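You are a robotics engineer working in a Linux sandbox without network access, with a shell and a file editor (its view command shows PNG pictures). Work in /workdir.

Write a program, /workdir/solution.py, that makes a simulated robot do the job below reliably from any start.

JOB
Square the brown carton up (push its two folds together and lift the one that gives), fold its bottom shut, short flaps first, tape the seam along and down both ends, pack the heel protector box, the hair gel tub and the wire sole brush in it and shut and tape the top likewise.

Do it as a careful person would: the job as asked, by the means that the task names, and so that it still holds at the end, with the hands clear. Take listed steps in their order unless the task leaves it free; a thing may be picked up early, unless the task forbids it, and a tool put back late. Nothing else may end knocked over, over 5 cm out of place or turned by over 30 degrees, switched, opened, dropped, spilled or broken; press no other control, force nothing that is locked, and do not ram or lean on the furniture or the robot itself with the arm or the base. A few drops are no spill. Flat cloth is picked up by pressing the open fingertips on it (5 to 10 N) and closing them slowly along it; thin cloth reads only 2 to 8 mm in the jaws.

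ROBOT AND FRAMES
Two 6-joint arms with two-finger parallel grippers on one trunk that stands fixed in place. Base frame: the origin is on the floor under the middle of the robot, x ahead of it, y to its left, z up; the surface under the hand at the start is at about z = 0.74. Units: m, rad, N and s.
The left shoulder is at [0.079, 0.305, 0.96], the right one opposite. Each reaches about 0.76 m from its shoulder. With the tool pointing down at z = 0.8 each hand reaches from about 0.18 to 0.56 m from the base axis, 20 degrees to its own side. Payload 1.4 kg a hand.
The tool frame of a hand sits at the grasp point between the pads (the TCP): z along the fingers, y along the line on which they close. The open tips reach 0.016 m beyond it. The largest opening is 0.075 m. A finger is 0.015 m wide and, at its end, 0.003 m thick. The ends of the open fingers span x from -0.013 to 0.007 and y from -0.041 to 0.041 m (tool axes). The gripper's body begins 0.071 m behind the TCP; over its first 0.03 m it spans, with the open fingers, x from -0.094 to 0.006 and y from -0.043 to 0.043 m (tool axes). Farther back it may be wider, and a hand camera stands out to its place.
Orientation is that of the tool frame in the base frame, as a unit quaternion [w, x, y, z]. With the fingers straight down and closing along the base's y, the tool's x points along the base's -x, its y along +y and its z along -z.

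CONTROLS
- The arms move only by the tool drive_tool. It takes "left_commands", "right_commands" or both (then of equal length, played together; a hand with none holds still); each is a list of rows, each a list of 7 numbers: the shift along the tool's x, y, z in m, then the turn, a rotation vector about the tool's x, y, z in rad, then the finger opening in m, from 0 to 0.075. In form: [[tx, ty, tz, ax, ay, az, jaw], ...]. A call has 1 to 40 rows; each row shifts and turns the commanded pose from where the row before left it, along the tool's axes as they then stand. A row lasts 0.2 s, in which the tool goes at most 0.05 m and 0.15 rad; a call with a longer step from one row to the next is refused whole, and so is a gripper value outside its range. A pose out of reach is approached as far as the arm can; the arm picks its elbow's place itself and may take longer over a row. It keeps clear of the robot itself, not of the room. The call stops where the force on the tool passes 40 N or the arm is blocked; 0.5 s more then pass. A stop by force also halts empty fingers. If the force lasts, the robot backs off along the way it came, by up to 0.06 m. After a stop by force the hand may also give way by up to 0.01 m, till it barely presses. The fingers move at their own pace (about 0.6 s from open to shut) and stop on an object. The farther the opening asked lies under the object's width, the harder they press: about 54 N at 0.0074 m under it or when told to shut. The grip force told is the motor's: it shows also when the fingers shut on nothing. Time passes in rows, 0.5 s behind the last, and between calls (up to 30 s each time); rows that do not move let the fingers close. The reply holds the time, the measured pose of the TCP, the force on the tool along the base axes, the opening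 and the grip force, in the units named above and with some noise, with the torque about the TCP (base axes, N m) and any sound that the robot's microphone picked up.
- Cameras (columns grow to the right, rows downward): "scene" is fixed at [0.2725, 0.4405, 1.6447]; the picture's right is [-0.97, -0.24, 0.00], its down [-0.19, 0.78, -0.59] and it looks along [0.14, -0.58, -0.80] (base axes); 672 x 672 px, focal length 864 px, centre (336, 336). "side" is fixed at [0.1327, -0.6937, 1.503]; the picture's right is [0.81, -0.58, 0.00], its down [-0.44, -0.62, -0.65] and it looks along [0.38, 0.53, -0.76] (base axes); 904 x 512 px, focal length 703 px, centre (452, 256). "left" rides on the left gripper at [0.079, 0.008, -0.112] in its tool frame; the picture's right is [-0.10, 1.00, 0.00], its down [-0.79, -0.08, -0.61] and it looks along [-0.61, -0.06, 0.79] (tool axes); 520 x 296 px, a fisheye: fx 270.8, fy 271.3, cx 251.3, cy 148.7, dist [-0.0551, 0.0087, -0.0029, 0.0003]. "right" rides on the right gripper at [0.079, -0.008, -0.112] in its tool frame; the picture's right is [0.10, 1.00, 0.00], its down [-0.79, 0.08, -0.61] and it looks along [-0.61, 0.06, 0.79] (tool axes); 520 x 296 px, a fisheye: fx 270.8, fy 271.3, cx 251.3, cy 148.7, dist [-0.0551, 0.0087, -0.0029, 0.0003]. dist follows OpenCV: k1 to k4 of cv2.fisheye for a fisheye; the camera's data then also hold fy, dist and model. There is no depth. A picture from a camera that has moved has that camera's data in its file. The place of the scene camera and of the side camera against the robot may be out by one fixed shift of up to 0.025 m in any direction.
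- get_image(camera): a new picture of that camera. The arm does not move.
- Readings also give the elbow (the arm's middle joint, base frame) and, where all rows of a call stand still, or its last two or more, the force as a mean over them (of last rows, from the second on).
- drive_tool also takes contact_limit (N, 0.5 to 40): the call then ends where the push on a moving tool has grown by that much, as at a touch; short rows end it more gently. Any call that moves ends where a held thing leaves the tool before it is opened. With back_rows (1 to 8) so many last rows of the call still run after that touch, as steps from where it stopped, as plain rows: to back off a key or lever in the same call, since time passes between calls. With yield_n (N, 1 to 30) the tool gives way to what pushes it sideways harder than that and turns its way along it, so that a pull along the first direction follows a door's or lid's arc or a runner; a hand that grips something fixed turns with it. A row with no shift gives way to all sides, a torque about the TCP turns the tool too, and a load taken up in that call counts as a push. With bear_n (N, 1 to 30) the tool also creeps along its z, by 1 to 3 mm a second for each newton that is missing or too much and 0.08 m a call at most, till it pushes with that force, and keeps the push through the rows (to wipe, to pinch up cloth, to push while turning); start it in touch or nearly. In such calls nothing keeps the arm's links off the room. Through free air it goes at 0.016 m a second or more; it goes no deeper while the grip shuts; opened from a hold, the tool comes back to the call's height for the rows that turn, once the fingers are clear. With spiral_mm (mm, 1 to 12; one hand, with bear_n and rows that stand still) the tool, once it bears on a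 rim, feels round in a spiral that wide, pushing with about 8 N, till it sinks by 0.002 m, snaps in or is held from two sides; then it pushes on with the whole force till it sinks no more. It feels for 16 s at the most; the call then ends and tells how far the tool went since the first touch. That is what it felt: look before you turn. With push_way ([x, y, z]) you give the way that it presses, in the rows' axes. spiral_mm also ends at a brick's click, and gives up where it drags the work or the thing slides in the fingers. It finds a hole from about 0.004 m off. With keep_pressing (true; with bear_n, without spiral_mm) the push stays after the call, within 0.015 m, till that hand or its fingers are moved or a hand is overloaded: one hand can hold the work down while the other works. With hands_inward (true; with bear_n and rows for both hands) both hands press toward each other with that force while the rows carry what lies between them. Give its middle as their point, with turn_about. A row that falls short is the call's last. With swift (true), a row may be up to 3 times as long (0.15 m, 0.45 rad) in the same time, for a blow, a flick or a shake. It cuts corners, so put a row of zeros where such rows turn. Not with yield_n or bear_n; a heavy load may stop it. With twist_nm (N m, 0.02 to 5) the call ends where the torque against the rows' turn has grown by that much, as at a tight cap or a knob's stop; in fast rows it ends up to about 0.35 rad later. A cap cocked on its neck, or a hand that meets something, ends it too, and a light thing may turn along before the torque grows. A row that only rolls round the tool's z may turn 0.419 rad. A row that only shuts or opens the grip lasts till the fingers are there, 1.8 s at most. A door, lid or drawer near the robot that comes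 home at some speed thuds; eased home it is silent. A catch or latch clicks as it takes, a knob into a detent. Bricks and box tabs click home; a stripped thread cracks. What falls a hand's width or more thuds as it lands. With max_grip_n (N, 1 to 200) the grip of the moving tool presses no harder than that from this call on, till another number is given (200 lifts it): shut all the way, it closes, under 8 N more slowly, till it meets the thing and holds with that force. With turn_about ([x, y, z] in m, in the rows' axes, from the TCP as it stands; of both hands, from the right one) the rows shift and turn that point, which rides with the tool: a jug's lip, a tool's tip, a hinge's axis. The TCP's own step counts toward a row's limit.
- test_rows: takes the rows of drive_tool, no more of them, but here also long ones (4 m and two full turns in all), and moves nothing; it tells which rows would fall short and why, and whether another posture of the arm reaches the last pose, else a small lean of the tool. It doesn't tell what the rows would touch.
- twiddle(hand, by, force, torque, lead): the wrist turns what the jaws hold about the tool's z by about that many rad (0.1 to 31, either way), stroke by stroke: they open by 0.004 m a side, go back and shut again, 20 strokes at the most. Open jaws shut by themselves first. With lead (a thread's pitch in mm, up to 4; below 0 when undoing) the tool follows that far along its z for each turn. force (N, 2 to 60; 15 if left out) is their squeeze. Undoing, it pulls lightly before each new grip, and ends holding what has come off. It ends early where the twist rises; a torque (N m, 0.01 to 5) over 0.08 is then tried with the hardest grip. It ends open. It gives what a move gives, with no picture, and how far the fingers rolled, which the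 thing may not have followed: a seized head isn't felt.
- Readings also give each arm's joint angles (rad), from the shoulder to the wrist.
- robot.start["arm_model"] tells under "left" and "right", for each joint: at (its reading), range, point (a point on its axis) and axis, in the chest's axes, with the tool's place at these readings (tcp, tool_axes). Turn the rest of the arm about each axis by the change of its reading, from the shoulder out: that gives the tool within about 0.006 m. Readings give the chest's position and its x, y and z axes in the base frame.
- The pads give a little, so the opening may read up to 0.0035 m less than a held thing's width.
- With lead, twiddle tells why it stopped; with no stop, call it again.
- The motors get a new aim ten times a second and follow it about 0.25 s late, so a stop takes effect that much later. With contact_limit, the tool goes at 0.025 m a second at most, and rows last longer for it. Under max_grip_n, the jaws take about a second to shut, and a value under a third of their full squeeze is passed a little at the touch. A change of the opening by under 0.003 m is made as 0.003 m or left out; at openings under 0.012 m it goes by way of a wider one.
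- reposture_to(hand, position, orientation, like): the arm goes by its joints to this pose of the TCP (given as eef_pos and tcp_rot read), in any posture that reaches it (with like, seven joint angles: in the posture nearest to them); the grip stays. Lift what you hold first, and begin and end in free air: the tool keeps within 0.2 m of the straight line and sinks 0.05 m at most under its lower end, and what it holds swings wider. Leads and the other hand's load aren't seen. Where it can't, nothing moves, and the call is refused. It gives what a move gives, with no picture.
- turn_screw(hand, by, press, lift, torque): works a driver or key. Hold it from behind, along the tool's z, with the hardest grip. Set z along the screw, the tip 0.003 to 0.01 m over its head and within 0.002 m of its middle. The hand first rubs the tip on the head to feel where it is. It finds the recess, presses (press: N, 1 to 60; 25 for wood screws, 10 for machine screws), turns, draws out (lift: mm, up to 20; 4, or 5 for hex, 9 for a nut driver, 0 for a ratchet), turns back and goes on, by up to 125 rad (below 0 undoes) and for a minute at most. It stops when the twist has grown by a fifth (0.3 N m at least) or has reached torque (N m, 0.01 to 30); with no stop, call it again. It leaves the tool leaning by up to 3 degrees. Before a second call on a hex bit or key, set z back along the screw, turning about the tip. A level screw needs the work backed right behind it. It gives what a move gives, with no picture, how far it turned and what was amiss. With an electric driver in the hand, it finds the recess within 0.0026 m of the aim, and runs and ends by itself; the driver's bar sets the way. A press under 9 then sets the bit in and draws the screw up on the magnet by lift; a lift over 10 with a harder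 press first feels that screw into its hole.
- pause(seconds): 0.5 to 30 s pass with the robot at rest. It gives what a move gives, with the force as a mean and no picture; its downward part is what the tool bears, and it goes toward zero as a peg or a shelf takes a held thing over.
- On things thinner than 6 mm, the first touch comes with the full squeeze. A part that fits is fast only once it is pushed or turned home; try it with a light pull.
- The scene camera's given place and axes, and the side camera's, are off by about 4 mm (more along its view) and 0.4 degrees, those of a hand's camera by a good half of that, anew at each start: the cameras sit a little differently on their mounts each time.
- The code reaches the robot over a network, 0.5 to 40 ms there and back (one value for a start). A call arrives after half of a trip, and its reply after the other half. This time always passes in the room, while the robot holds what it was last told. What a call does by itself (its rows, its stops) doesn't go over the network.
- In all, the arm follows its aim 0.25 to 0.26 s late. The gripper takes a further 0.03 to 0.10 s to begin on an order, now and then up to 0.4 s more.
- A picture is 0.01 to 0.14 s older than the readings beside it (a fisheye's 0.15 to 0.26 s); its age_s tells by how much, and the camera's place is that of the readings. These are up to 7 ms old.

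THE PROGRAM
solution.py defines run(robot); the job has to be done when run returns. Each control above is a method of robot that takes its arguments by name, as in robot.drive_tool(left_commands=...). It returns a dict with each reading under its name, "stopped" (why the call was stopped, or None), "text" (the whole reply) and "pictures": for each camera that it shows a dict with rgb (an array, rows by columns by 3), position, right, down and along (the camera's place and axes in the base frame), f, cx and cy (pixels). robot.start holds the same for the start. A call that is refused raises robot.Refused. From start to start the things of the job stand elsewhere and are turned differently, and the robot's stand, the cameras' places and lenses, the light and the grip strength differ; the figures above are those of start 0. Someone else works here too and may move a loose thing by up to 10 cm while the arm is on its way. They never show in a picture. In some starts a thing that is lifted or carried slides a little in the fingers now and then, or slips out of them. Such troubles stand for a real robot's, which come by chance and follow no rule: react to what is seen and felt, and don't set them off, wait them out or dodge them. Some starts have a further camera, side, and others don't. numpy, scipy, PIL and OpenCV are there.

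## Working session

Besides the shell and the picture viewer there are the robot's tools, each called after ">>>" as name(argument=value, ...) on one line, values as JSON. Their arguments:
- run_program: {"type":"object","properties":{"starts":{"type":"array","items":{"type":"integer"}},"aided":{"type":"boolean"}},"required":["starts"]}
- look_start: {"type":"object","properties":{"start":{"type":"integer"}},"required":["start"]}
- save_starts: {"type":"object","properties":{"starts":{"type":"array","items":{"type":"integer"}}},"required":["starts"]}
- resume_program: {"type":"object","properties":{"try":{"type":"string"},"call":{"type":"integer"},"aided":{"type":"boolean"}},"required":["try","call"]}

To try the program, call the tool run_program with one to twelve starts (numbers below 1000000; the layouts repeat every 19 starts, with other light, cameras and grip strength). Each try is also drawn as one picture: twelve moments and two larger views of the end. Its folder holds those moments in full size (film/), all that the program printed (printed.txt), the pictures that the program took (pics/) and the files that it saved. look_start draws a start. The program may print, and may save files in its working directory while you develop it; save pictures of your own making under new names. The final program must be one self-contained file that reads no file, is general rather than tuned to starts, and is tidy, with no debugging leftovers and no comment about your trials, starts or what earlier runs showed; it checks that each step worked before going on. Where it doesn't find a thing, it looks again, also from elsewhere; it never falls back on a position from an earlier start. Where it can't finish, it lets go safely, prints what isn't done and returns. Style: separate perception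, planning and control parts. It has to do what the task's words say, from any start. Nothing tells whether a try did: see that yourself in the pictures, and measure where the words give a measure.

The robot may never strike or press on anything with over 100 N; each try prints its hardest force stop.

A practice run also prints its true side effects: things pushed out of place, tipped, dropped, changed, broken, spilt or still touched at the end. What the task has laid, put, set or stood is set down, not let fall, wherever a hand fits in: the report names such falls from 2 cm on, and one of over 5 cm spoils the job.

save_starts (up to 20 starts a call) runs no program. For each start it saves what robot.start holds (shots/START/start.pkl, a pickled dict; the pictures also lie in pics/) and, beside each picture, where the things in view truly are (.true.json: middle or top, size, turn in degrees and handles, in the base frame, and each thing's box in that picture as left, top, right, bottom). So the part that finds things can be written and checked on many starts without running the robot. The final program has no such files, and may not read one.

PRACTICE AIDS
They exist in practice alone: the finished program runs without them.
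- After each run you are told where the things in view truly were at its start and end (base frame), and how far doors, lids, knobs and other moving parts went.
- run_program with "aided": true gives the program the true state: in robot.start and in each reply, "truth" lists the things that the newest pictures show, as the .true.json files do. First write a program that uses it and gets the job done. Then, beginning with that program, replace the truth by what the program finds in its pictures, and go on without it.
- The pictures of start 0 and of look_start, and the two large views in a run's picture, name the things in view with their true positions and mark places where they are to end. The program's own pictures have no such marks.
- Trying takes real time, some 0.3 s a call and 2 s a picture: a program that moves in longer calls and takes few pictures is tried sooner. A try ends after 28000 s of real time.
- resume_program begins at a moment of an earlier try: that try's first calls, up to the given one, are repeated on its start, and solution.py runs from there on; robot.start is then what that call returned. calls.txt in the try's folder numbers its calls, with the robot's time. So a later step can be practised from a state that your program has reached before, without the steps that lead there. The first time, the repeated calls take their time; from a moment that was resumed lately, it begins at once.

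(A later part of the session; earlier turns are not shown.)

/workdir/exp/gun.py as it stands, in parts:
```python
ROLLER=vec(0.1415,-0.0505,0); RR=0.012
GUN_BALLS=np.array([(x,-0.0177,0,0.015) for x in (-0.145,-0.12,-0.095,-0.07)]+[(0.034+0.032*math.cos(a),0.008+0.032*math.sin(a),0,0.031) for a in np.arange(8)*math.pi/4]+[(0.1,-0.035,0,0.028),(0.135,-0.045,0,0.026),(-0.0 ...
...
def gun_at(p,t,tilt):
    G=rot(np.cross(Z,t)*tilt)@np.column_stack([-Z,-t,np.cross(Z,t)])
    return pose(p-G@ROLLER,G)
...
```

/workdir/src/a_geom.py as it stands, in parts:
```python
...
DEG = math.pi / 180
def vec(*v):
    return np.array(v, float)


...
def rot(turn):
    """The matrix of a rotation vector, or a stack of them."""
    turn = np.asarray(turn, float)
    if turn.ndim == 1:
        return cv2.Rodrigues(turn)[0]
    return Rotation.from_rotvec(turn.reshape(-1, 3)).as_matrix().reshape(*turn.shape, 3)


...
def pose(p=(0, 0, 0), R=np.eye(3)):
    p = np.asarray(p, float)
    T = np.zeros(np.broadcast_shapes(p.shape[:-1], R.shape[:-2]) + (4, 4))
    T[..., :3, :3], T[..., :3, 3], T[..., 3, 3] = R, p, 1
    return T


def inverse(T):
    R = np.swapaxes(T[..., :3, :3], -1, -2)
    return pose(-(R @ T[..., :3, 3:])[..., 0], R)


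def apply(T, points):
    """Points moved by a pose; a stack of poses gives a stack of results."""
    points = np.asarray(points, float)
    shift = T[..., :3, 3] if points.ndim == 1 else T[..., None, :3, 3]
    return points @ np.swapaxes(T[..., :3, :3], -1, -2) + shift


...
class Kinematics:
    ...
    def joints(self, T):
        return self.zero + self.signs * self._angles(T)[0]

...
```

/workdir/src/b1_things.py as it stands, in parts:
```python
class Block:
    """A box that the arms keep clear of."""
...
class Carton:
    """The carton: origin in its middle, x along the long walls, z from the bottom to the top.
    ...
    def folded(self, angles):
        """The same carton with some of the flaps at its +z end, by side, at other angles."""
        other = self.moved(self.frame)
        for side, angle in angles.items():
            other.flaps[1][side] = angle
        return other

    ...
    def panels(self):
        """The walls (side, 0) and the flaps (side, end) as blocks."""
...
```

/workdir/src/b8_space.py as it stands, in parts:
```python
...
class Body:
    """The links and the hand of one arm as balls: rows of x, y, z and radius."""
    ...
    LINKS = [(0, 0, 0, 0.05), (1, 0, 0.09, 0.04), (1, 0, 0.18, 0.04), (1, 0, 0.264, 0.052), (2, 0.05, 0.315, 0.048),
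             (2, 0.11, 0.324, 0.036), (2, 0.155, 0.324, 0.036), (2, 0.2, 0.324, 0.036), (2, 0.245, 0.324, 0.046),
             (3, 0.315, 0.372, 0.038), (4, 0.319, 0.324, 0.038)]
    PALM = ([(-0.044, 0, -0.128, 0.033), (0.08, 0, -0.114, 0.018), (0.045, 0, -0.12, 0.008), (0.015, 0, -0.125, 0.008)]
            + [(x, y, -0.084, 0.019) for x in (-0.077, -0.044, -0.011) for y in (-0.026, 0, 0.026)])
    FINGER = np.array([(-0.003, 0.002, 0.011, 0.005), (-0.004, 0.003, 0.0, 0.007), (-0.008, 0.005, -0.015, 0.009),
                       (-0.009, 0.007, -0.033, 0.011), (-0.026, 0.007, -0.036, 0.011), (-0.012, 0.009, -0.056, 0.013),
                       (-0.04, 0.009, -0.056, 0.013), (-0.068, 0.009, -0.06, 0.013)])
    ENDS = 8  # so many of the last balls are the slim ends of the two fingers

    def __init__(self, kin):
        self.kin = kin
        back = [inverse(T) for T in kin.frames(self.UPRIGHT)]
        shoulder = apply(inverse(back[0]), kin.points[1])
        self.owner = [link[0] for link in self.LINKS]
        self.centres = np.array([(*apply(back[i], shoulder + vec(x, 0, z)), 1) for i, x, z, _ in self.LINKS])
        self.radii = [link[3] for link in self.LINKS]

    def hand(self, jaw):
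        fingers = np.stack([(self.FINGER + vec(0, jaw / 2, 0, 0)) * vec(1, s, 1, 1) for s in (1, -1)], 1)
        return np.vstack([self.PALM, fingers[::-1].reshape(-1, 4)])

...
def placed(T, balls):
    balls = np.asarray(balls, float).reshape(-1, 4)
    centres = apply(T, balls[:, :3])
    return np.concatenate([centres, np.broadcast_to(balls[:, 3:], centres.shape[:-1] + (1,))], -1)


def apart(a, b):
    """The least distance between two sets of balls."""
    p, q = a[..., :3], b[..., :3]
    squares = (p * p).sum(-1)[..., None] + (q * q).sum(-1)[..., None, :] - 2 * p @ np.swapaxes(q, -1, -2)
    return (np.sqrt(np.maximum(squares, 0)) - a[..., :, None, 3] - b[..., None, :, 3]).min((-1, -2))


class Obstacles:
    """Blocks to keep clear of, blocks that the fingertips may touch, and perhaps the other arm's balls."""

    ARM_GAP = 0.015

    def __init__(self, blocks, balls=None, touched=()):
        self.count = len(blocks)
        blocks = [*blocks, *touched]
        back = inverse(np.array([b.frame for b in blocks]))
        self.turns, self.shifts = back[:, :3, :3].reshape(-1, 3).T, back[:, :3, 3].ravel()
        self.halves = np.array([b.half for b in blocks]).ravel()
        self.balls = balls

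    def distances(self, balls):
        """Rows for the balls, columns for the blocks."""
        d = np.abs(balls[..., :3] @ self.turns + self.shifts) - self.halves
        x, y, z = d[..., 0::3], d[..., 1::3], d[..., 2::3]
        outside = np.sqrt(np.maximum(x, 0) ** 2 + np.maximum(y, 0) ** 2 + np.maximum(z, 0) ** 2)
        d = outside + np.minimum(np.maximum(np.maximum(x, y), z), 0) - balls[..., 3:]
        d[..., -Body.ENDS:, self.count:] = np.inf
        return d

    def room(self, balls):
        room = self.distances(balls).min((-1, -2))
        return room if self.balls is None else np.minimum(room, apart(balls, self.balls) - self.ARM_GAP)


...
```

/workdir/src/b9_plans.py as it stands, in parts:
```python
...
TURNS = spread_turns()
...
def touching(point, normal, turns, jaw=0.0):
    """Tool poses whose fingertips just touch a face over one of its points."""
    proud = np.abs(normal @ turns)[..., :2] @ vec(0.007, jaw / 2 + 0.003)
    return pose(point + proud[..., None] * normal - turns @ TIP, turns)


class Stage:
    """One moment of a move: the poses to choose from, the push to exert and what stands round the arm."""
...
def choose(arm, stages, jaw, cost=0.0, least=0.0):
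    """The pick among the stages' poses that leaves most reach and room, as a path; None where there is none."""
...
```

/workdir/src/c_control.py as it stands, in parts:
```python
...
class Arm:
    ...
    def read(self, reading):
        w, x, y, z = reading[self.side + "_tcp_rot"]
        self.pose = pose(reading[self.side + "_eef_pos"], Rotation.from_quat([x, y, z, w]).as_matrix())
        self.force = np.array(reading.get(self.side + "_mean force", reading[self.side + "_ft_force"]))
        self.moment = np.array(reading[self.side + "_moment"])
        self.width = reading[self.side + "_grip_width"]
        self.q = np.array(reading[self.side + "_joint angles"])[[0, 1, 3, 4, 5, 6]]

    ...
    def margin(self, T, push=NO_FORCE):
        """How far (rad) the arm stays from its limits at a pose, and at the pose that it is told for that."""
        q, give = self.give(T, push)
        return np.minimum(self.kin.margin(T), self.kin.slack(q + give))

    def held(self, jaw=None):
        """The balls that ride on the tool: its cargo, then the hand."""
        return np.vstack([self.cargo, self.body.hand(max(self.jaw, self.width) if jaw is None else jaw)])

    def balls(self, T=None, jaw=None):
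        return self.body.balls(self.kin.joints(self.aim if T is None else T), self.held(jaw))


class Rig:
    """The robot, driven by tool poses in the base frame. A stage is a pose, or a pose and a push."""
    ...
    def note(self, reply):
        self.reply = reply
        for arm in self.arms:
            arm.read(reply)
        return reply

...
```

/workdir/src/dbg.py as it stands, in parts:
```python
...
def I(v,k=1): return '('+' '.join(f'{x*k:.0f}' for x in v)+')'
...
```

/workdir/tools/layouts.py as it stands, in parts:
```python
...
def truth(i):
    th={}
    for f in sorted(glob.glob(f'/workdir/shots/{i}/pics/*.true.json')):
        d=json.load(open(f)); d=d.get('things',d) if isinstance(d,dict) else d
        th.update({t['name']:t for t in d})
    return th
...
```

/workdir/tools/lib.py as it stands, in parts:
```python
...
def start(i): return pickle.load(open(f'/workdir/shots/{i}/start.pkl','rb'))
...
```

```bash
cd /workdir; cat exp/close.py exp/gun.py exp/h1.py exp/p1.py; cat tools/mk.sh tools/lib.py tools/layouts.py; ls exp runs
```

```text
RIGHT,FAR,LEFT,NEAR=range(4)
def space(carton, blocks, touched=(), balls=None, also=()):
    p=carton.panels()
    return Obstacles(list(blocks)+[b for k,b in p.items() if k not in touched], balls, [p[k] for k in touched]+list(also))
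def plan_fold(arm, carton, blocks, side, angles, along=0.0, radius=0.05, force=lambda a:0.0, balls=None, state=None, jaw=0.0, turns=TURNS, cost=0.0, least=0.0):
    stages=[]
    for i,a in enumerate([angles[0]]+list(angles)):
        c=(state(a) if state else carton).folded({side:a}); F=c.flap(side,1); n=F[:3,1]
        x=along*np.sign(F[:3,0]@(c.frame[:3,0] if side%2 else c.frame[:3,1]))
        p=apply(F,[x,Carton.CARD+(0.02 if i==0 else 0),radius])
        stages.append(Stage(touching(p,n,turns,jaw),space(c,blocks,[(side,1),(side,0)]+[(k,1) for k in range(4) if c.flaps[1][k]>80*DEG and a>70*DEG and k!=side],None if balls is None else balls[min(i,len(balls)-1)],[c.folded({side:max(c.flaps[1][side]*0,a-25*DEG)}).panels()[side,1]]),-n*force(a)*(i>0)))
        into=-turns[:,:,2]@n; cost=cost+np.where(into<-0.3,np.inf,2*np.maximum(0,0.25-into)/len(angles))
    return choose(arm,stages,jaw,cost,least)
def balls_of(arm,path,jaw=0.0): return [arm.balls(T,jaw) for T,_ in path]
def plan_hold(R,c,blocks,balls=None):
    u,f=c.frame[:3,0],c.frame[:3,1]
    c1=c.folded({LEFT:93*DEG,RIGHT:93*DEG}); turns=turns_about(u); off=np.repeat([-0.02,-0.01,0,0.01],len(turns)); turns=np.tile(turns,(4,1,1))
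    top=apply(c.frame,[0,0,Carton.HINGE[0]+Carton.CARD])+np.outer(off,f)
    c2=c1.folded({NEAR:45*DEG}); T=[(0,1),(2,1)]
    def space(cc,blocks,T): return Obstacles(blocks+[b for k,b in cc.panels().items() if k not in T],balls)
    stg=[Stage(touching(top+Z*h,Z,turns,OPEN),space(cc,blocks,T),-Z*p) for h,cc,p in ((0.04,c1,0),(-0.006,c1,1),(-0.006,c2,1))]
    out=choose(R,stg,OPEN,0.5*(1+turns[:,2,2])); print('hold',R.note,end=' ')
    if out is None: why(R,stg,OPEN,1)
    return out
def plan_long(L,R,c,blocks,hold):
    c1=c.folded({LEFT:93*DEG,RIGHT:93*DEG}); rb=balls_of(R,hold,OPEN)
    near=plan_fold(L,c1,blocks,NEAR,np.array([0,15,30,45,60,75,90])*DEG,along=-0.04,force=lambda a:3+2*a,balls=[rb[2]]*5+[None]); print('near',L.note,end=' ')
    c3=c1.folded({NEAR:90*DEG})
    far=plan_fold(R,c3,blocks,FAR,np.array([0,15,30,45,60,75,90])*DEG,along=0.03,force=lambda a:3+2*a,balls=balls_of(L,near)[-1:]); print('far',R.note)
    return near,far
def plan_seam(L,c,blocks,x=-0.055,jaw=0.05,push=16):
    c=c.folded(dict.fromkeys(range(4),90*DEG)); f=c.frame[:3,1]
    turns=np.concatenate([turns_about(rot(Z*a*DEG)@f) for a in range(-40,41,10)])
    top=apply(c.frame,[x,0,Carton.HINGE[1]+Carton.CARD])
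    stg=[Stage(touching(top,Z,turns,jaw),space(c,blocks,[(k,1) for k in range(4)]),-Z*push)]
    return choose(L,stg,jaw,1-np.abs(turns[:,:,1]@f)+2*np.abs(turns[:,:,2]@c.frame[:3,0]-0.65))
def plan_crease(arm,c,blocks,side,depth=0.03):
    W=c.wall(side); n=W[:3,1]; f=c.frame[:3,1]
    turns=turns_about(n); off=np.repeat([-0.04,-0.03,-0.02,-0.01,0,0.01],len(turns)); turns=np.tile(turns,(6,1,1))
    cc=c.folded({side:120*DEG}); sp=Obstacles(blocks+[b for k,b in cc.panels().items() if k not in ((side,1),(side,0))])
    at=lambda inward,h: pose(apply(W,[0,-inward,Carton.HINGE[0]+h])+np.outer(off,f)-turns@TIP,turns)
    out=choose(arm,[Stage(at(*k),sp) for k in ((0.014,0.055),(0.014,-depth),(0.0,-depth))],0.055,0.3*(1+turns[:,2,2])); print('crease',arm.note,end=' ')
    return out
def plan_both_long(L,R,c,blocks,A=np.array([0,15,30,45,60,75,90])*DEG):
    both=lambda a: c.folded({NEAR:a,FAR:a,LEFT:90*DEG,RIGHT:90*DEG}); force=lambda a: 3+2*a
    far=plan_fold(R,c,blocks,FAR,A,state=both,radius=0.045,force=force); print('far',R.note,end=' ')
    near=plan_fold(L,c,blocks,NEAR,A,state=both,radius=0.045,force=force,balls=balls_of(R,far),least=-0.01); print('near',L.note)
    return near,far
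def plan_roll(arm,c,blocks,side,angles=np.array([0,15,30,45,60,76])*DEG,push=8):
    """pinch a long flap near its left end and turn it in"""
    u=c.frame[:3,0]; s=np.sign(c.flap(side,1)[:3,0]@u)
    psi=np.arange(30,131,5)*DEG
    z=np.outer(np.sin(psi),X*s)-np.outer(np.cos(psi),Z)
    holds=pose((-s*0.078,Carton.CARD/2,0.047),np.concatenate([axes(z,Y),axes(z,-Y)]))
    back=holds@pose(-Z*0.055); stages=[]
    for a,h,p in [(angles[0],back,0)]+[(a,holds,push) for a in angles]+[(angles[-1],back,0)]:
        cc=c.folded({side:a,LEFT:90*DEG,RIGHT:90*DEG})
        sp=Obstacles(blocks+[b for k,b in cc.panels().items() if k not in ((side,1),(LEFT,1),(LEFT,0))])
        stages.append(Stage(cc.flap(side,1)@h,sp,-Z*p))
    out=choose(arm,stages,0.01,np.tile(np.abs(psi-75*DEG),2)*0.3,-0.02); print('roll',side,arm.note,end=' ')
    if out is None: why(arm,stages,0.01,1)
    return out
def plan_second(R,c,blocks,side,balls):
    c=c.folded({LEFT:90*DEG,RIGHT:90*DEG,4-side:76*DEG})
    out=plan_fold(R,c,blocks,side,np.array([0,12,24,36,48,60,75,90])*DEG,along=0.01,radius=0.052,force=lambda a:min(7,3+12*a),balls=[balls],cost=1.0+TURNS[:,:,0]@c.frame[:3,1]); print('second',R.note)
    return out
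def plan_near_again(L,c,blocks,balls,jaw=0.045):
    """push the near flap shut with the fingers that will then straddle the seam"""
    c=c.folded({LEFT:90*DEG,RIGHT:90*DEG,FAR:90*DEG}); f=c.frame[:3,1]; u=c.frame[:3,0]
    turns=np.concatenate([turns_about(rot(Z*a*DEG)@f) for a in range(-40,41,10)])
    cost=1-np.abs(turns[:,:,1]@f)+2*np.abs(turns[:,:,2]@u-0.65)
    out=plan_fold(L,c,blocks,NEAR,np.array([20,35,50,65,80,90])*DEG,along=-0.05,radius=0.047,force=lambda a:3*a,balls=[balls],turns=turns,cost=cost); print('again',L.note)
    return out
def plan_clamp(L,c,blocks,x=-0.05,push=16):
    """close both long flaps with one hand"""
    u,f=c.frame[:3,0],c.frame[:3,1]; turns=turns_about(f); stages=[]
    for a,h,p in ((48,0.03,0),(48,0,4),(60,0,10),(75,0,13),(90,0,push)):
        cc=c.folded({LEFT:90*DEG,RIGHT:90*DEG,NEAR:a*DEG,FAR:a*DEG})
        top=apply(c.frame,[x,0,Carton.HINGE[1]+Carton.CARD+0.047*math.cos(a*DEG)+h])
        stages.append(Stage(touching(top,Z,turns,0.05),space(cc,blocks,[(k,1) for k in range(4)]),-Z*p))
    out=choose(L,stages,0.06,2*np.abs(turns[:,:,2]@u-0.65)); print('clamp',L.note)
    return out
def plan_press(arm,c,blocks,side,along,balls,push=10):
    F=c.flap(side,1,86*DEG); n=F[:3,1]; s=np.sign(F[:3,0]@c.frame[:3,0])
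    p=apply(F,[s*along,Carton.CARD,0.05]); cc=c.folded({side:86*DEG})
    far=[cc.folded({4-side:a*DEG}).panels()[4-side,1] for a in (0,45,80)]
    sp=Obstacles(blocks+far+[b for k,b in cc.panels().items() if k[1]!=1],balls,[b for k,b in cc.panels().items() if k[1]==1])
    return choose(arm,[Stage(touching(p+n*h,n,TURNS),sp,-Z*f) for h,f in ((0.03,0),(0,push))],0.0,1.5*(1+TURNS[:,2,2]))
def plan_both(L,R,c,blocks,steps=6):
    S=np.linspace(0,1,steps); ang=lambda side,s: c.flaps[1][side]+s*(90*DEG-c.flaps[1][side])
    out={}
    for arm,side,along in ((R,FAR,0.045),(L,NEAR,-0.045)):
        out[arm]=plan_fold(arm,c.folded({4-side:70*DEG}),blocks,side,[ang(side,s) for s in S],along=along,radius=0.05,force=lambda a:6*a,balls=balls_of(R,out[R]) if out else None,least=-0.01)
        print('both',arm.note,I(out[arm][0][0][:3,2],100),end=' ')
    return {a:[T for T,_ in p] for a,p in out.items()}
ROLLER=vec(0.1415,-0.0505,0); RR=0.012
GUN_BALLS=np.array([(x,-0.0177,0,0.015) for x in (-0.145,-0.12,-0.095,-0.07)]+[(0.034+0.032*math.cos(a),0.008+0.032*math.sin(a),0,0.031) for a in np.arange(8)*math.pi/4]+[(0.1,-0.035,0,0.028),(0.135,-0.045,0,0.026),(-0.02,-0.01,-0.01,0.022)])
def gun_frame(th):
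    g=th['red tape gun']
    return pose(g['centre'],rot(Z*g['yaw']*DEG))
def gun_at(p,t,tilt):
    G=rot(np.cross(Z,t)*tilt)@np.column_stack([-Z,-t,np.cross(Z,t)])
    return pose(p-G@ROLLER,G)
def fetch_gun(rig):
    L,R=rig.arms; th=see(rig); G=gun_frame(th); B=true_blocks(th)
    nat=pose([-0.062,-0.0177,0.0],hand()); rev=pose([-0.045,-0.0177,-0.002],hand(math.pi)); up=lambda T,h: shifted(T,Z*h)
    rig.travel(R,up(G@nat,0.09),B,jaw=OPEN); rig.settle(R); rig.move(R,G@nat); rig.settle(R); rig.grip(R,SHUT)
    G2=pose([0.47,-0.54,0.769],rot(Z*62*DEG)); R.weight=3.6; R.weight_at=apply(inverse(nat),[0.015,0,0])
    rig.move(R,up(G@nat,0.03),up(G2@nat,0.03),G2@nat); R.weight=0; rig.move(R,G2@nat); rig.grip(R,OPEN); rig.move(R,up(R.aim,0.09))
    th=see(rig); G2=gun_frame(th); B=true_blocks(th)
    rig.travel(R,up(G2@rev,0.09),B); rig.settle(R); rig.move(R,G2@rev); rig.settle(R); rig.grip(R,SHUT)
    hold=MEM['hold']=inverse(R.pose)@gun_frame(see(rig)); R.aim=R.pose.copy()
    R.weight=3.6; R.weight_at=apply(hold,[0.015,0,0]); R.point=apply(hold,ROLLER); R.cargo=placed(hold,GUN_BALLS)
    rig.move(R,up(R.aim,0.06)); print('hold',I(hold[:3,3],1000),R.width)
def roller(rig,c):
    R=rig.right; return I(apply(inverse(c.frame),apply(R.pose,R.point))-vec(0.1036,0,0.0518),1000)
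def plan_steady(L,c,blocks,balls,push=13):
    spots=np.array([(x,y,0.0518) for x in (0.0,0.03,0.06) for y in (0,0.03)]); T=np.tile(TURNS[::2],(len(spots),1,1)); P=np.repeat(apply(c.frame,spots),len(TURNS[::2]),0)
    sp=Obstacles(blocks,balls,list(c.panels().values()))
    return choose(L,[Stage(touching(P+Z*h,Z,T),sp,-Z*f) for h,f in ((0.03,0),(0,push))],0.0,1.5*(1+T[:,2,2]))
def run(robot):
    rig=get_rig(robot); L,R=rig.arms
    hold=MEM['hold']
    th=see(rig); c=true_carton(th).upright(); B=true_blocks(th,False,skip=['red tape gun']); u=c.frame[:3,0]; A=B+list(c.panels().values())
    at=lambda x,z,tilt: gun_at(apply(c.frame,[x,0,z]),-u,tilt*DEG)@inverse(hold)
    E=0.1036+RR; H=0.0518+RR
    def go(x,z,a,f,tries=2):
        rig.creep({R:[(at(x,z,a),f)]},most=10,tries=tries,speed=0.05); print(roller(rig,c),I(R.force@c.frame[:3,:3]),end=' ')
    go(-0.1,H,58,-Z*5); go(-0.115,H-0.002,60,-Z*1); go(-E-0.01,0.04,62,NO_FORCE)
    p=plan_steady(L,c,B,np.vstack([R.balls(at(-E,z,a)) for z,a in ((0.04,62),(0,62),(0,48))])); print(L.note)
    rig.travel(L,p[0][0],A,jaw=SHUT); rig.settle(L); rig.creep({L:[p[1][0],p[1]]},tries=2); st(rig,'held',[L]); mark(rig)
    for z in (0.038,0.02,0.005): go(-E,z,62,u*5)
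    snap(rig,'down','scene','side'); mark(rig)
    for a in (50,42,34,26,18):
        if a==34:
            go(-E,0.005,50,NO_FORCE,1); L.trim*=0; rig.move(L,p[0][0]); rig.travel(L,pose([0.3,0.42,0.98],hand(0.3)),A)
        print('\n',a,end=''); go(-E+0.002*(a<40),0.005,a,u*4*(a>40),1)
        if 'snap' in rig.reply['text']: break
    rig.move(R,at(-E-0.04,0.02,a),speed=0.05); L.trim*=0; rig.move(L,shifted(L.pose,Z*0.03)); rig.travel(L,pose([0.4,0.3,1.0],hand(-1.2,0.6)),A); see(rig); st(rig,'off',[]); snap(rig,'cut','scene','side','left'); mark(rig)
def run(robot):
    rig=get_rig(robot); L,R=rig.arms; rng=np.random.default_rng(1); out=[]
    def rows(A,path,jaw):
        P=[A]+path; return [Rig._row(a,b,jaw) for a,b in zip(P,P[1:])]
    n=0
    while n<130:
        TR=pose([rng.uniform(.3,.5),rng.uniform(-.25,.12),rng.uniform(.85,1.05)],TURNS[rng.integers(len(TURNS))])
        if R.kin.margin(TR)<0.15: continue
        Rl=TURNS[rng.integers(len(TURNS))]; p=TR[:3,3]+rng.normal(0,0.05,3); d=unit(vec(0,1,0)+rng.normal(0,0.4,3))
        path=[pose(p+d*s,Rl) for s in np.arange(0.3,-0.1,-0.004)]
        gaps=np.array([apart(L.balls(T,0.0),R.balls(TR,0.0)) for T in path])
        if gaps.min()>-0.01 or gaps[0]<0.08: continue
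        i=int(np.argmax(gaps<0.07)); path=path[i:i+36]; gaps=gaps[i:i+36]
        if gaps.min()>-0.005 or L.kin.margin(np.array(path)).min()<0.1: continue
        n+=1
        try: t=robot.test_rows(left_commands=rows(L.told,[L.told,path[0]]+path,0.0),right_commands=rows(R.told,[TR,TR]+[TR]*len(path),0.0))['text']
        except robot.Refused as e: t='REF'+str(e)
        out.append((TR,path,t))
        if n<3: print(t[:500])
    pickle.dump(out,open('probe.pkl','wb'))
#!/bin/bash
# usage: mk.sh exp/foo.py  -> builds an experiment as solution.py
cd /workdir
cat $(ls src/[a-c]_*.py src/[a-c][0-9]_*.py 2>/dev/null | sort) src/dbg.py "$@" > solution.py
python3 -m py_compile solution.py
import glob as _g
for _f in sorted(_g.glob('/workdir/src/[a-d]*_*.py'))+['/workdir/src/dbg.py']:
    exec(compile(open(_f).read(),_f,'exec'))
def start(i): return pickle.load(open(f'/workdir/shots/{i}/start.pkl','rb'))
_s=start(0)
KIN={s:Kinematics(_s['arm_model'][s],np.array(_s['chest position'])) for s in SIDES}
BODY={s:Body(KIN[s]) for s in SIDES}
exec(open('/workdir/tools/lib.py').read())
import glob
def truth(i):
    th={}
    for f in sorted(glob.glob(f'/workdir/shots/{i}/pics/*.true.json')):
        d=json.load(open(f)); d=d.get('things',d) if isinstance(d,dict) else d
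        th.update({t['name']:t for t in d})
    return th
if __name__=='__main__':
    S=300; tiles=[]
    for i in range(19):
        th=truth(i); im=np.full((230,400,3),255,np.uint8)
        px=lambda p:(int(150-p[1]*S+0),int(225-(p[0]-0.2)*S))
        def rect(c,s,yaw,col):
            R=rot(Z*yaw*DEG)[:2,:2]; P=[px(np.array(c[:2])+R@(np.array(k)*s[:2]/2)) for k in ((1,1),(1,-1),(-1,-1),(-1,1))]
            cv2.polylines(im,[np.array(P)],True,col,1,cv2.LINE_AA)
        for x in (0.25,0.4,0.6): cv2.line(im,px((x,0.5)),px((x,-0.9)),(220,220,220))
        for y in (0.3,0,-0.3): cv2.line(im,px((0.2,y)),px((0.9,y)),(220,220,220))
        for n,t in th.items():
            if n=='brown carton':
                F=flat_frame(th); rect(apply(F,[0.065,0,0]),np.array([0.33,0.228]),t['yaw'],(0,90,160)); cv2.circle(im,px(apply(F,[0,-0.08,0])),3,(0,90,160),-1)
            elif not n.startswith('brown') and 'size' in t: rect(t['centre'],np.array(t['size']),t['yaw'],(0,0,200) if 'gun' in n else (0,0,0))
        cv2.putText(im,str(i),(4,16),0,0.6,(0,0,0),1); cv2.rectangle(im,(0,0),(399,229),(0,0,0)); tiles.append(im)
        if i<2: print([(n,t.get('size')) for n,t in th.items() if not n.startswith('brown')])
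    tiles.append(tiles[0]*0)
    cv2.imwrite('/workdir/tmp/a.png',np.vstack([np.hstack(tiles[k:k+4]) for k in range(0,20,4)]))
exp:
close.py
e1.py
e2.py
e3.py
f1.py
f2.py
f3.py
f4.py
g1.py
g2.py
gun.py
h1.py
p1.py
t1.py
t2.py
t3.py

runs:
002_start0
003_start15
004_start15
005_start15
006_start15
007_start15
008_start15
009_start15
010_start15
011_start15
012_start15
013_start15
014_start15
015_start15
016_start15
017_start15
018_start15
019_start15
020_start15
021_start15
022_start15
023_start15
024_start15
025_start15
026_start15
027_start15
028_start15
029_start15
030_start15
031_start15
032_start15
033_start15
034_start15
035_start15
036_start15
037_start15
038_start15
039_start15
040_start15
041_start15
```

View /workdir/start0/pics/000_scene.png

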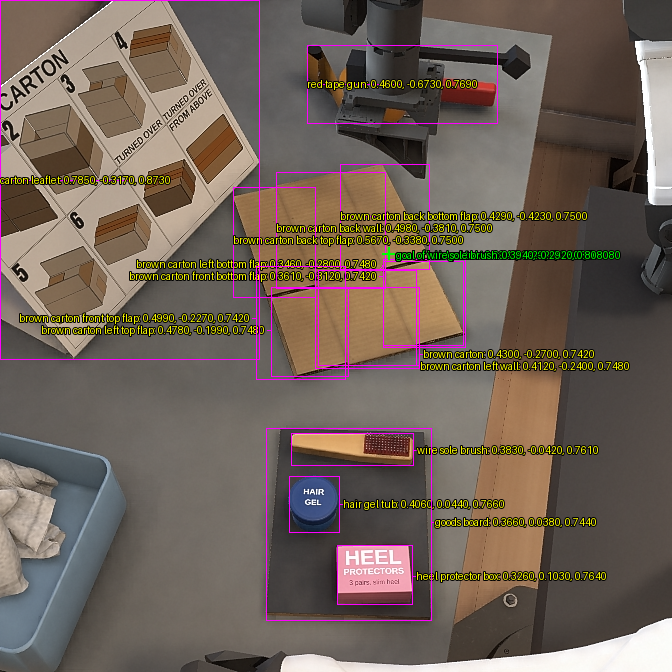

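```bash
cd /workdir; cat > tmp/t.py <<'E'
exec(open('/workdir/tools/lib.py').read())
import re
class Rb: start=start(15)
rig=Rig(Rb); L,R=rig.arms
out=pickle.load(open('runs/041_start15/probe.pkl','rb'))
print(out[0][2][:900]); print(out[5][2][:900])
E
python3 tmp/t.py
```

```text
left hand would fall short: row 32, 33, 34, 35, 36, 37, 38 (row 32: the arm would meet the other arm; short by 0.004 m and 0.0 rad; no clear posture reaches the last pose from here)
every row is in reach
```

```bash
cd /workdir; cat > tmp/t.py <<'E'
exec(open('/workdir/tools/lib.py').read())
import re
class Rb: start=start(15)
rig=Rig(Rb); L,R=rig.arms
out=pickle.load(open('runs/041_start15/probe.pkl','rb'))
res=[]
for TR,path,t in out:
    if 'right hand would' in t: continue
    m=re.search(r'left hand would fall short: row (\d+).*?\(row \d+: ([^;]*)',t)
    if m:
        k=int(m.group(1))-3
        if k<0 or 'other arm' not in m.group(2): 
            print('skip',k,m.group(2)); continue
    else: k=None
    T=path[k if k is not None else -1]
    a,b=L.balls(T,0.0),R.balls(TR,0.0)
    D=np.linalg.norm(a[:,None,:3]-b[None,:,:3],axis=-1)-a[:,None,3]-b[None,:,3]
    if k is None:
        Ds=[]
        for T in path:
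            a=L.balls(T,0.0); Ds.append(np.linalg.norm(a[:,None,:3]-b[None,:,:3],axis=-1)-a[:,None,3]-b[None,:,3])
        D=np.min(Ds,0)
    i,j=np.unravel_index(D.argmin(),D.shape)
    res.append((k is not None,round(D.min()*1000),int(i),int(j),round(D[:11,:11].min()*1000),round(min(D[:11,11:].min(),D[11:,:11].min())*1000),round(D[11:,11:].min()*1000)))
print(len(res))
for r in sorted(res): print(r,end=' ')
E
python3 tmp/t.py
```

```text
skip -1 the arm would meet the other arm
skip -1 the arm would meet the other arm
skip -1 the arm would meet the robot's body
skip -1 the arm would meet the other arm
skip -1 the arm would meet the other arm
skip -1 the arm would meet the robot's body
skip -1 the arm would meet the robot's body
skip -1 joint 4 at its end (1 is at the shoulder)
skip -1 the arm would meet the robot's body
skip -1 the arm would meet the other arm
skip -1 the arm would meet the other arm
skip -1 the arm would meet the other arm
skip -1 the arm would meet the other arm
skip -1 the arm would meet the robot's body
108
(False, -33, 16, 12, 46, 25, -33) (False, -30, 16, 17, 31, 13, -30) (False, -29, 15, 12, 49, 24, -29) (False, -28, 18, 12, 35, 20, -28) (False, -27, 12, 15, 114, 18, -27) (False, -27, 12, 18, 68, 8, -27) (False, -26, 20, 23, 42, 9, -26) (False, -25, 12, 17, 67, 12, -25) (False, -25, 16, 32, 24, -1, -25) (False, -25, 21, 17, 60, 35, -25) (False, -25, 21, 17, 63, 42, -25) (False, -23, 17, 23, 56, 34, -23) (False, -22, 27, 31, 111, 53, -22) (False, -21, 12, 15, 115, 30, -21) (False, -21, 12, 33, 75, 37, -21) (False, -21, 21, 17, 78, 25, -21) (False, -18, 12, 23, 96, 22, -18) (False, -18, 39, 15, 156, 49, -18) (False, -17, 15, 12, 92, 51, -17) (False, -17, 37, 33, 95, 9, -17) (False, -16, 12, 28, 93, 26, -16) (False, -16, 28, 33, 113, 59, -16) (False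, -16, 29, 33, 122, 54, -16) (False, -16, 33, 30, 109, 55, -16) (False, -16, 34, 26, 123, 47, -16) (False, -16, 37, 23, 123, 34, -16) (False, -15, 17, 33, 70, 25, -15) (False, -14, 31, 12, 73, 47, -14) (False, -14, 35, 34, 73, 34, -14) (False, -13, 16, 23, 73, 45, -13) (False, -12, 13, 12, 29, 22, -12) (False, -12, 21, 36, 110, 59, -12) (False, -11, 25, 35, 49, 55, -11) (False, -11, 36, 37, 134, 34, -11) (False, -10, 15, 32, 55, 26, -10) (False, -10, 27, 12, 166, 66, -10) (False, -9, 35, 27, 42, 20, -9) (False, -8, 29, 38, 179, 75, -8) (False, -7, 23, 20, 43, 48, -7) (False, -7, 24, 20, 26, 7, -7) (False, -6, 12, 10, 55, -6, 11) (False, -6, 38, 33, 111, 38, -6) (True, -32, 16, 18, 28, 1, -32) (True, -30, 16, 20, 91, 19, -30) (True, -28, 16, 20, 84, 26, -28) (True, -28, 29, 23, 79, 22, -28) (True, -26, 11, 12, 80, 4, -26) (True, -26, 15, 11, 1, -2, -26) (True, -26, 15, 32, 58, 27, -26) (True, -25, 11, 12, 52, -6, -25) (True, -25, 32, 16, 62, 9, -25) (True, -21, 11, 12, 54, 5, -21) (True, -21, 18, 31, 68, 33, -21) (True, -21, 21, 23, 78, 33, -21) (True, -20, 9, 12, 78, -20, -3) (True, -20, 12, 12, 8, 23, -20) (True, -20, 12, 21, 13, 14, -20) (True, -20, 24, 29, 64, 30, -20) (True, -19, 36, 15, 79, 29, -19) (True, -18, 18, 15, 7, 11, -18) (True, -18, 32, 21, 50, 17, -18) (True, -17, 20, 37, 110, 28, -17) (True, -17, 25, 12, 25, 65, -17) (True, -16, 17, 24, 64, 12, -16) (True, -13, 12, 17, 65, 22, -13) (True, -13, 15, 35, 152, 10, -13) (True, -13, 25, 38, 114, 47, -13) (True, -12, 35, 34, 54, -10, -12) (True, -10, 21, 35, 114, 23, -10) (True, -9, 37, 28, 93, 40, -9) (True, -8, 17, 20, 44, -4, -8) (True, -8, 21, 12, 57, 18, -8) (True, -8, 25, 18, 33, -6, -8) (True, -7, 23, 36, 59, 8, -7) (True, -6, 12, 8, 87, -6, -3) (True, -4, 15, 25, 18, 7, -4) (True, -3, 21, 37, 89, 11, -3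) (True, -2, 25, 14, 36, -1, -2) (True, -1, 10, 23, 13, -1, 3) (True, 2, 9, 9, 2, 30, 16) (True, 4, 9, 17, 49, 4, 21) (True, 5, 10, 17, 38, 5, 9) (True, 6, 15, 38, 76, 14, 6) (True, 8, 6, 9, 8, 46, 38) (True, 8, 8, 9, 8, 59, 48) (True, 8, 15, 24, 42, 19, 8) (True, 9, 17, 10, 25, 9, 45) (True, 12, 17, 34, 62, 21, 12) (True, 13, 34, 20, 20, 19, 13) (True, 14, 7, 9, 14, 29, 21) (True, 14, 12, 30, 18, 28, 14) (True, 15, 9, 9, 15, 38, 18) (True, 15, 17, 9, 84, 15, 16) (True, 15, 38, 17, 75, 20, 15) (True, 17, 12, 12, 87, 28, 17) (True, 17, 15, 9, 52, 17, 57) (True, 18, 8, 9, 18, 22, 42) (True, 18, 35, 23, 22, 19, 18) (True, 21, 8, 38, 156, 21, 82) (True, 24, 17, 38, 124, 36, 24) (True, 26, 15, 9, 86, 26, 90) (True, 27, 9, 20, 35, 27, 33) (True, 31, 10, 30, 82, 31, 40) (True, 32, 7, 17, 76, 32, 35) (True, 32, 9, 17, 51, 32, 94) (True, 32, 15, 9, 65, 32, 93) (True, 35, 15, 9, 85, 35, 73) (True, 38, 39, 9, 142, 38, 62) 
```

```bash
cd /workdir; cat > tmp/t.py <<'E'
exec(open('/workdir/tools/lib.py').read())
import re
class Rb: start=start(15)
rig=Rig(Rb); L,R=rig.arms
out=pickle.load(open('runs/041_start15/probe.pkl','rb'))
S=[]
for TR,path,t in out:
    if 'right hand would' in t: continue
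    m=re.search(r'left hand would fall short: row (\d+).*?\(row \d+: ([^;]*)',t)
    if not m or 'other arm' not in m.group(2): continue
    k=max(0,int(m.group(1))-3)
    if int(m.group(1))<3 and 'row 1, 2, 3' not in t and 'row 2, 3' not in t: continue
    a,b=L.balls(path[k],0.0),R.balls(TR,0.0)
    S.append(np.linalg.norm(a[:,None,:3]-b[None,:,:3],axis=-1)-a[:,None,3]-b[None,:,3])
S=np.array(S)
for lp,p9,hp in ((.01,.035,.004),(.012,.04,.005),(.015,.035,.005),(.015,.03,.006),(0.02,0.035,0.005)):
    pad=np.r_[np.full(11,lp),np.full(29,hp)]; pad[9]=p9
    D=S-pad[:,None]-pad[None]
    m=D.min((1,2)); print(lp,p9,hp,[(round(m[k]*1000),)+tuple(int(v) for v in np.unravel_index(D[k].argmin(),D[k].shape)) for k in np.argsort(-m)[:8]])
E
python3 tmp/t.py
```

```text
0.01 0.035 0.004 [(60, 17, 39), (55, 6, 17), (53, 38, 9), (42, 15, 9), (29, 9, 12), (29, 9, 24), (26, 9, 9), (25, 9, 1)]
0.012 0.04 0.005 [(58, 17, 39), (52, 6, 17), (47, 38, 9), (36, 15, 9), (23, 9, 12), (23, 9, 24), (18, 9, 1), (16, 9, 9)]
0.015 0.035 0.005 [(58, 17, 39), (49, 6, 17), (49, 38, 10), (41, 15, 9), (28, 9, 12), (28, 9, 24), (26, 9, 9), (20, 9, 1)]
0.015 0.03 0.006 [(56, 17, 39), (48, 6, 17), (48, 38, 10), (45, 15, 9), (32, 9, 12), (32, 9, 24), (31, 9, 23), (25, 9, 1)]
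0.02 0.035 0.005 [(58, 17, 39), (44, 6, 17), (44, 38, 10), (41, 15, 9), (28, 9, 12), (28, 9, 24), (26, 9, 9), (15, 9, 1)]
```

```bash
cd /workdir
python3 - <<'E'
import re
p='/workdir/src/b8_space.py'; s=open(p).read()
s=s.replace("""    ENDS = 8  # so many of the last balls are the slim ends of the two fingers
""","""    ENDS = 8  # so many of the last balls are the slim ends of the two fingers
    GUARD = vec(*[0.008] * 9, 0.026, 0.01)  # the robot keeps its links so much farther from the other arm
""")
s=s.replace('''def apart(a, b):''','''def guarded(balls):
    """An arm's balls as large as the other arm has to take them."""
    balls = balls.copy()
    balls[..., :len(Body.GUARD), 3] += Body.GUARD
    return balls


def apart(a, b):''')
s=s.replace("ARM_GAP = 0.015","ARM_GAP = 0.006").replace("apart(balls, self.balls) - self.ARM_GAP","apart(guarded(balls), self.balls) - self.ARM_GAP")
open(p,'w').write(s)
p='/workdir/src/c_control.py'; s=open(p).read()
s=s.replace("        return self.body.balls(self.kin.joints(self.aim if T is None else T), self.held(jaw))",'        """The room that the arm takes from the other one."""\n        return guarded(self.body.balls(self.kin.joints(self.aim if T is None else T), self.held(jaw)))')
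open(p,'w').write(s)
E
cat > tmp/t.py <<'E'
exec(open('/workdir/tools/lib.py').read())
exec(open('exp/close.py').read()); exec(open('exp/gun.py').read())
class Rb: start=start(15)
rig=Rig(Rb); L,R=rig.arms
rev=pose([-0.045,-0.0177,-0.002],hand(math.pi)); hold=inverse(rev)
R.weight=3.6; R.weight_at=apply(hold,[0.015,0,0]); R.point=apply(hold,ROLLER); R.cargo=placed(hold,GUN_BALLS); R.jaw=R.width=0.02
B=[Block(pose([0.75,0,0.69]),(1.0,2.4,0.1))]
E=0.1036+RR; H=0.0518+RR
def plan_steady(L,c,blocks,balls,push=13):
    spots=np.array([(x,y,0.0518) for x in (-0.03,0.0,0.03,0.06) for y in (-0.03,0,0.03)]); T=np.tile(TURNS[::2],(len(spots),1,1)); P=np.repeat(apply(c.frame,spots),len(TURNS[::2]),0)
    sp=Obstacles(blocks,balls,list(c.panels().values()))
    return choose(L,[Stage(touching(P+Z*h,Z,T),sp,-Z*f) for h,f in ((0.03,0),(0,push))],0.0,1.0*(1+T[:,2,2]),-0.05)
for zc,fl in ((0.74+0.066+0.0482,'bottom'),(0.74+0.0518,'top')):
  print(fl)
  for yaw in (-45,-60,-75,-90,-105):
    for x in (0.38,0.44,0.5):
        s=''
        for y in (-0.34,-0.28,-0.22,-0.16,-0.1):
            c=Carton(pose([x,y,zc],rot(Z*yaw*DEG))).folded(dict.fromkeys(range(4),90*DEG)); u=c.frame[:3,0]
            at=lambda x,z,tilt: gun_at(apply(c.frame,[x,0,z]),-u,tilt*DEG)@inverse(hold)
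            path=[(at(E,0,0),-u*5),(at(E,0.05,0),-u*5),(at(0.07,H,0),-Z*8),(at(0,H,25),-Z*8),(at(-0.08,H,55),-Z*8),(at(-E,0.04,60),u*5),(at(-E,0,60),u*5),(at(-E,0,34),u*0),(at(-E-0.03,0.02,34),u*0)]
            m=min(R.margin(*p) for p in path)
            p=plan_steady(L,c,B,np.vstack([R.balls(at(-E,z,a)) for z,a in ((0.04,60),(0,60),(0,48))])) if m>0 else None
            s+=f' | {m:5.2f} '+(f'{L.note[0]:.2f} {L.note[1]*1000:3.0f}' if p else '  --    ')
        print(yaw,x,s)
E
time python3 tmp/t.py
```

```text
bottom
-45 0.38  | -0.51   --     | -0.17   --     |  0.01 0.30  23 |  0.20 0.38  29 |  0.27 0.33  21
-45 0.44  | -0.17   --     | -0.14   --     |  0.05 0.41  23 |  0.18 0.33  22 |  0.26 0.32  19
-45 0.5  | -0.14   --     | -0.03   --     |  0.12 0.30  16 |  0.17 0.63  22 |  0.26 0.37  14
-60 0.38  | -0.11   --     |  0.10 0.43  20 |  0.22 0.63  12 |  0.30 0.88  22 |  0.41 0.64  20
-60 0.44  | -0.03   --     |  0.17 0.62   7 |  0.23 0.61   3 |  0.32 0.86   9 |  0.43 0.34  10
-60 0.5  |  0.12 0.30 -10 |  0.17 0.44  -3 |  0.24 0.29 -13 |  0.34 0.43  -6 |  0.46 0.39  -0
-75 0.38  |  0.16 0.35 -30 |  0.24 0.40 -12 |  0.33 0.60   0 |  0.33 1.06   1 |  0.32 0.93  -7
-75 0.44  |  0.21 0.31 -32 |  0.28 0.43 -33 |  0.37 0.47 -22 |  0.48 0.77 -14 |  0.46 0.36  -5
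-75 0.5  |  0.23 0.39 -41 |  0.32 0.36 -46 |  0.42 0.36 -34 |  0.54 0.81 -25 |  0.57 0.79  -6
-90 0.38  |  0.28   --     |  0.32 0.55 -36 |  0.24 0.87 -19 |  0.22 0.87   0 |  0.19 0.96   2
-90 0.44  |  0.33   --     |  0.43 0.51 -46 |  0.39 0.77 -24 |  0.34 0.75  -3 |  0.29 0.87  11
-90 0.5  |  0.41 0.19 -35 |  0.50 0.25 -30 |  0.51 0.39 -29 |  0.44 0.55  -8 |  0.39 0.78  14
-105 0.38  |  0.28 0.40 -19 |  0.20 0.80 -26 |  0.15 0.70 -14 |  0.09 0.58  -0 |  0.04 0.40  15
-105 0.44  |  0.40 0.36   9 |  0.32 0.43   2 |  0.25 0.52 -20 |  0.19 0.59  -4 | -0.34   --    
-105 0.5  |  0.51 0.30  18 |  0.42 0.53  12 |  0.34 0.49 -33 |  0.27 0.36  -7 | -1.90   --    
top
-45 0.38  | -1.83   --     | -1.44   --     | -0.54   --     | -0.25   --     | -0.05   --    
-45 0.44  | -2.10   --     | -1.18   --     | -0.52   --     | -0.24   --     | -0.05   --    
-45 0.5  | -1.28   --     | -0.74   --     | -0.42   --     | -0.20   --     | -0.02   --    
-60 0.38  | -0.90   --     | -0.40   --     | -0.16   --     |  0.02 0.53  22 |  0.19 0.64  20
-60 0.44  | -0.67   --     | -0.34   --     | -0.12   --     |  0.05 0.81  21 |  0.21 0.31  22
-60 0.5  | -0.45   --     | -0.24   --     | -0.07   --     |  0.10 0.76   6 |  0.26 0.82  10
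-75 0.38  | -0.30   --     | -0.10   --     |  0.07 0.97   7 |  0.17 0.88   9 |  0.15 1.13   2
-75 0.44  | -0.19   --     | -0.02   --     |  0.13 0.73  -3 |  0.28 1.09   7 |  0.31 1.25  11
-75 0.5  | -0.09   --     |  0.06 0.46 -40 |  0.21 0.61 -21 |  0.36 0.34  -6 |  0.36 0.92  14
-90 0.38  | -0.03   --     |  0.12 0.65 -19 |  0.05 0.99  -1 |  0.01 1.09   3 |  0.03 0.89   9
-90 0.44  |  0.07   --     |  0.21 0.47 -32 |  0.25 0.64  -5 |  0.21 0.96   4 |  0.23 1.00  20
-90 0.5  |  0.19 0.19 -49 |  0.31 0.31 -42 |  0.33 0.66 -21 |  0.30 0.69   3 |  0.28 0.87  22
-105 0.38  |  0.11 0.40 -12 | -0.01   --     | -0.06   --     | -0.05   --     |  0.02 0.82  20
-105 0.44  |  0.26 0.35   2 |  0.15 0.50  -6 |  0.10 0.55 -20 |  0.11 0.60  -0 | -0.08   --    
-105 0.5  |  0.33 0.26   8 |  0.29 0.36   9 |  0.27 0.40 -24 |  0.24 0.52  -1 | -1.65   --    
real	0m27.037s
user	0m21.695s
sys	0m5.271s
```

```bash
cd /workdir; python3 tools/layouts.py; cat > tmp/t2.py <<'E'
import sys; sys.path.insert(0,'tools')
from layouts import *
for i in range(19):
    th=truth(i); b=th['goods board']; l=th.get('carton leaflet')
    print(i,I(b['centre'],1000),I(b['size'],1000),b['yaw'],'|',I(l['centre'],1000),l['yaw'],[n for n in th if not n.startswith('brown') and n not in ('goods board','carton leaflet','red tape gun','hair gel tub','heel protector box','wire sole brush')], 'side' in start(i)['pictures'])
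E
python3 tmp/t2.py
```

```text
[('heel protector box', [0.075, 0.05, 0.032]), ('hair gel tub', [0.054, 0.054, 0.037]), ('wire sole brush', [0.14, 0.03, 0.026]), ('red tape gun', [0.307, 0.125, 0.058]), ('goods board', [0.17, 0.22, 0.008]), ('carton leaflet', [0.42, 0.193, 0.265])]
[('heel protector box', [0.075, 0.05, 0.032]), ('hair gel tub', [0.054, 0.054, 0.037]), ('wire sole brush', [0.14, 0.03, 0.026]), ('goods board', [0.17, 0.22, 0.008])]
0 (366 38 744) (170 220 8) -168.0 | (785 -317 873) -107.0 [] TrueTraceback (most recent call last):
  File "/workdir/tmp/t2.py", line 5, in <module>
    print(i,I(b['centre'],1000),I(b['size'],1000),b['yaw'],'|',I(l['centre'],1000),l['yaw'],[n for n in th if not n.startswith('brown') and n not in ('goods board','carton leaflet','red tape gun','hair gel tub','heel protector box','wire sole brush')], 'side' in start(i)['pictures'])
                                                                 ~^^^^^^^^^^
TypeError: 'NoneType' object is not subscriptable
```

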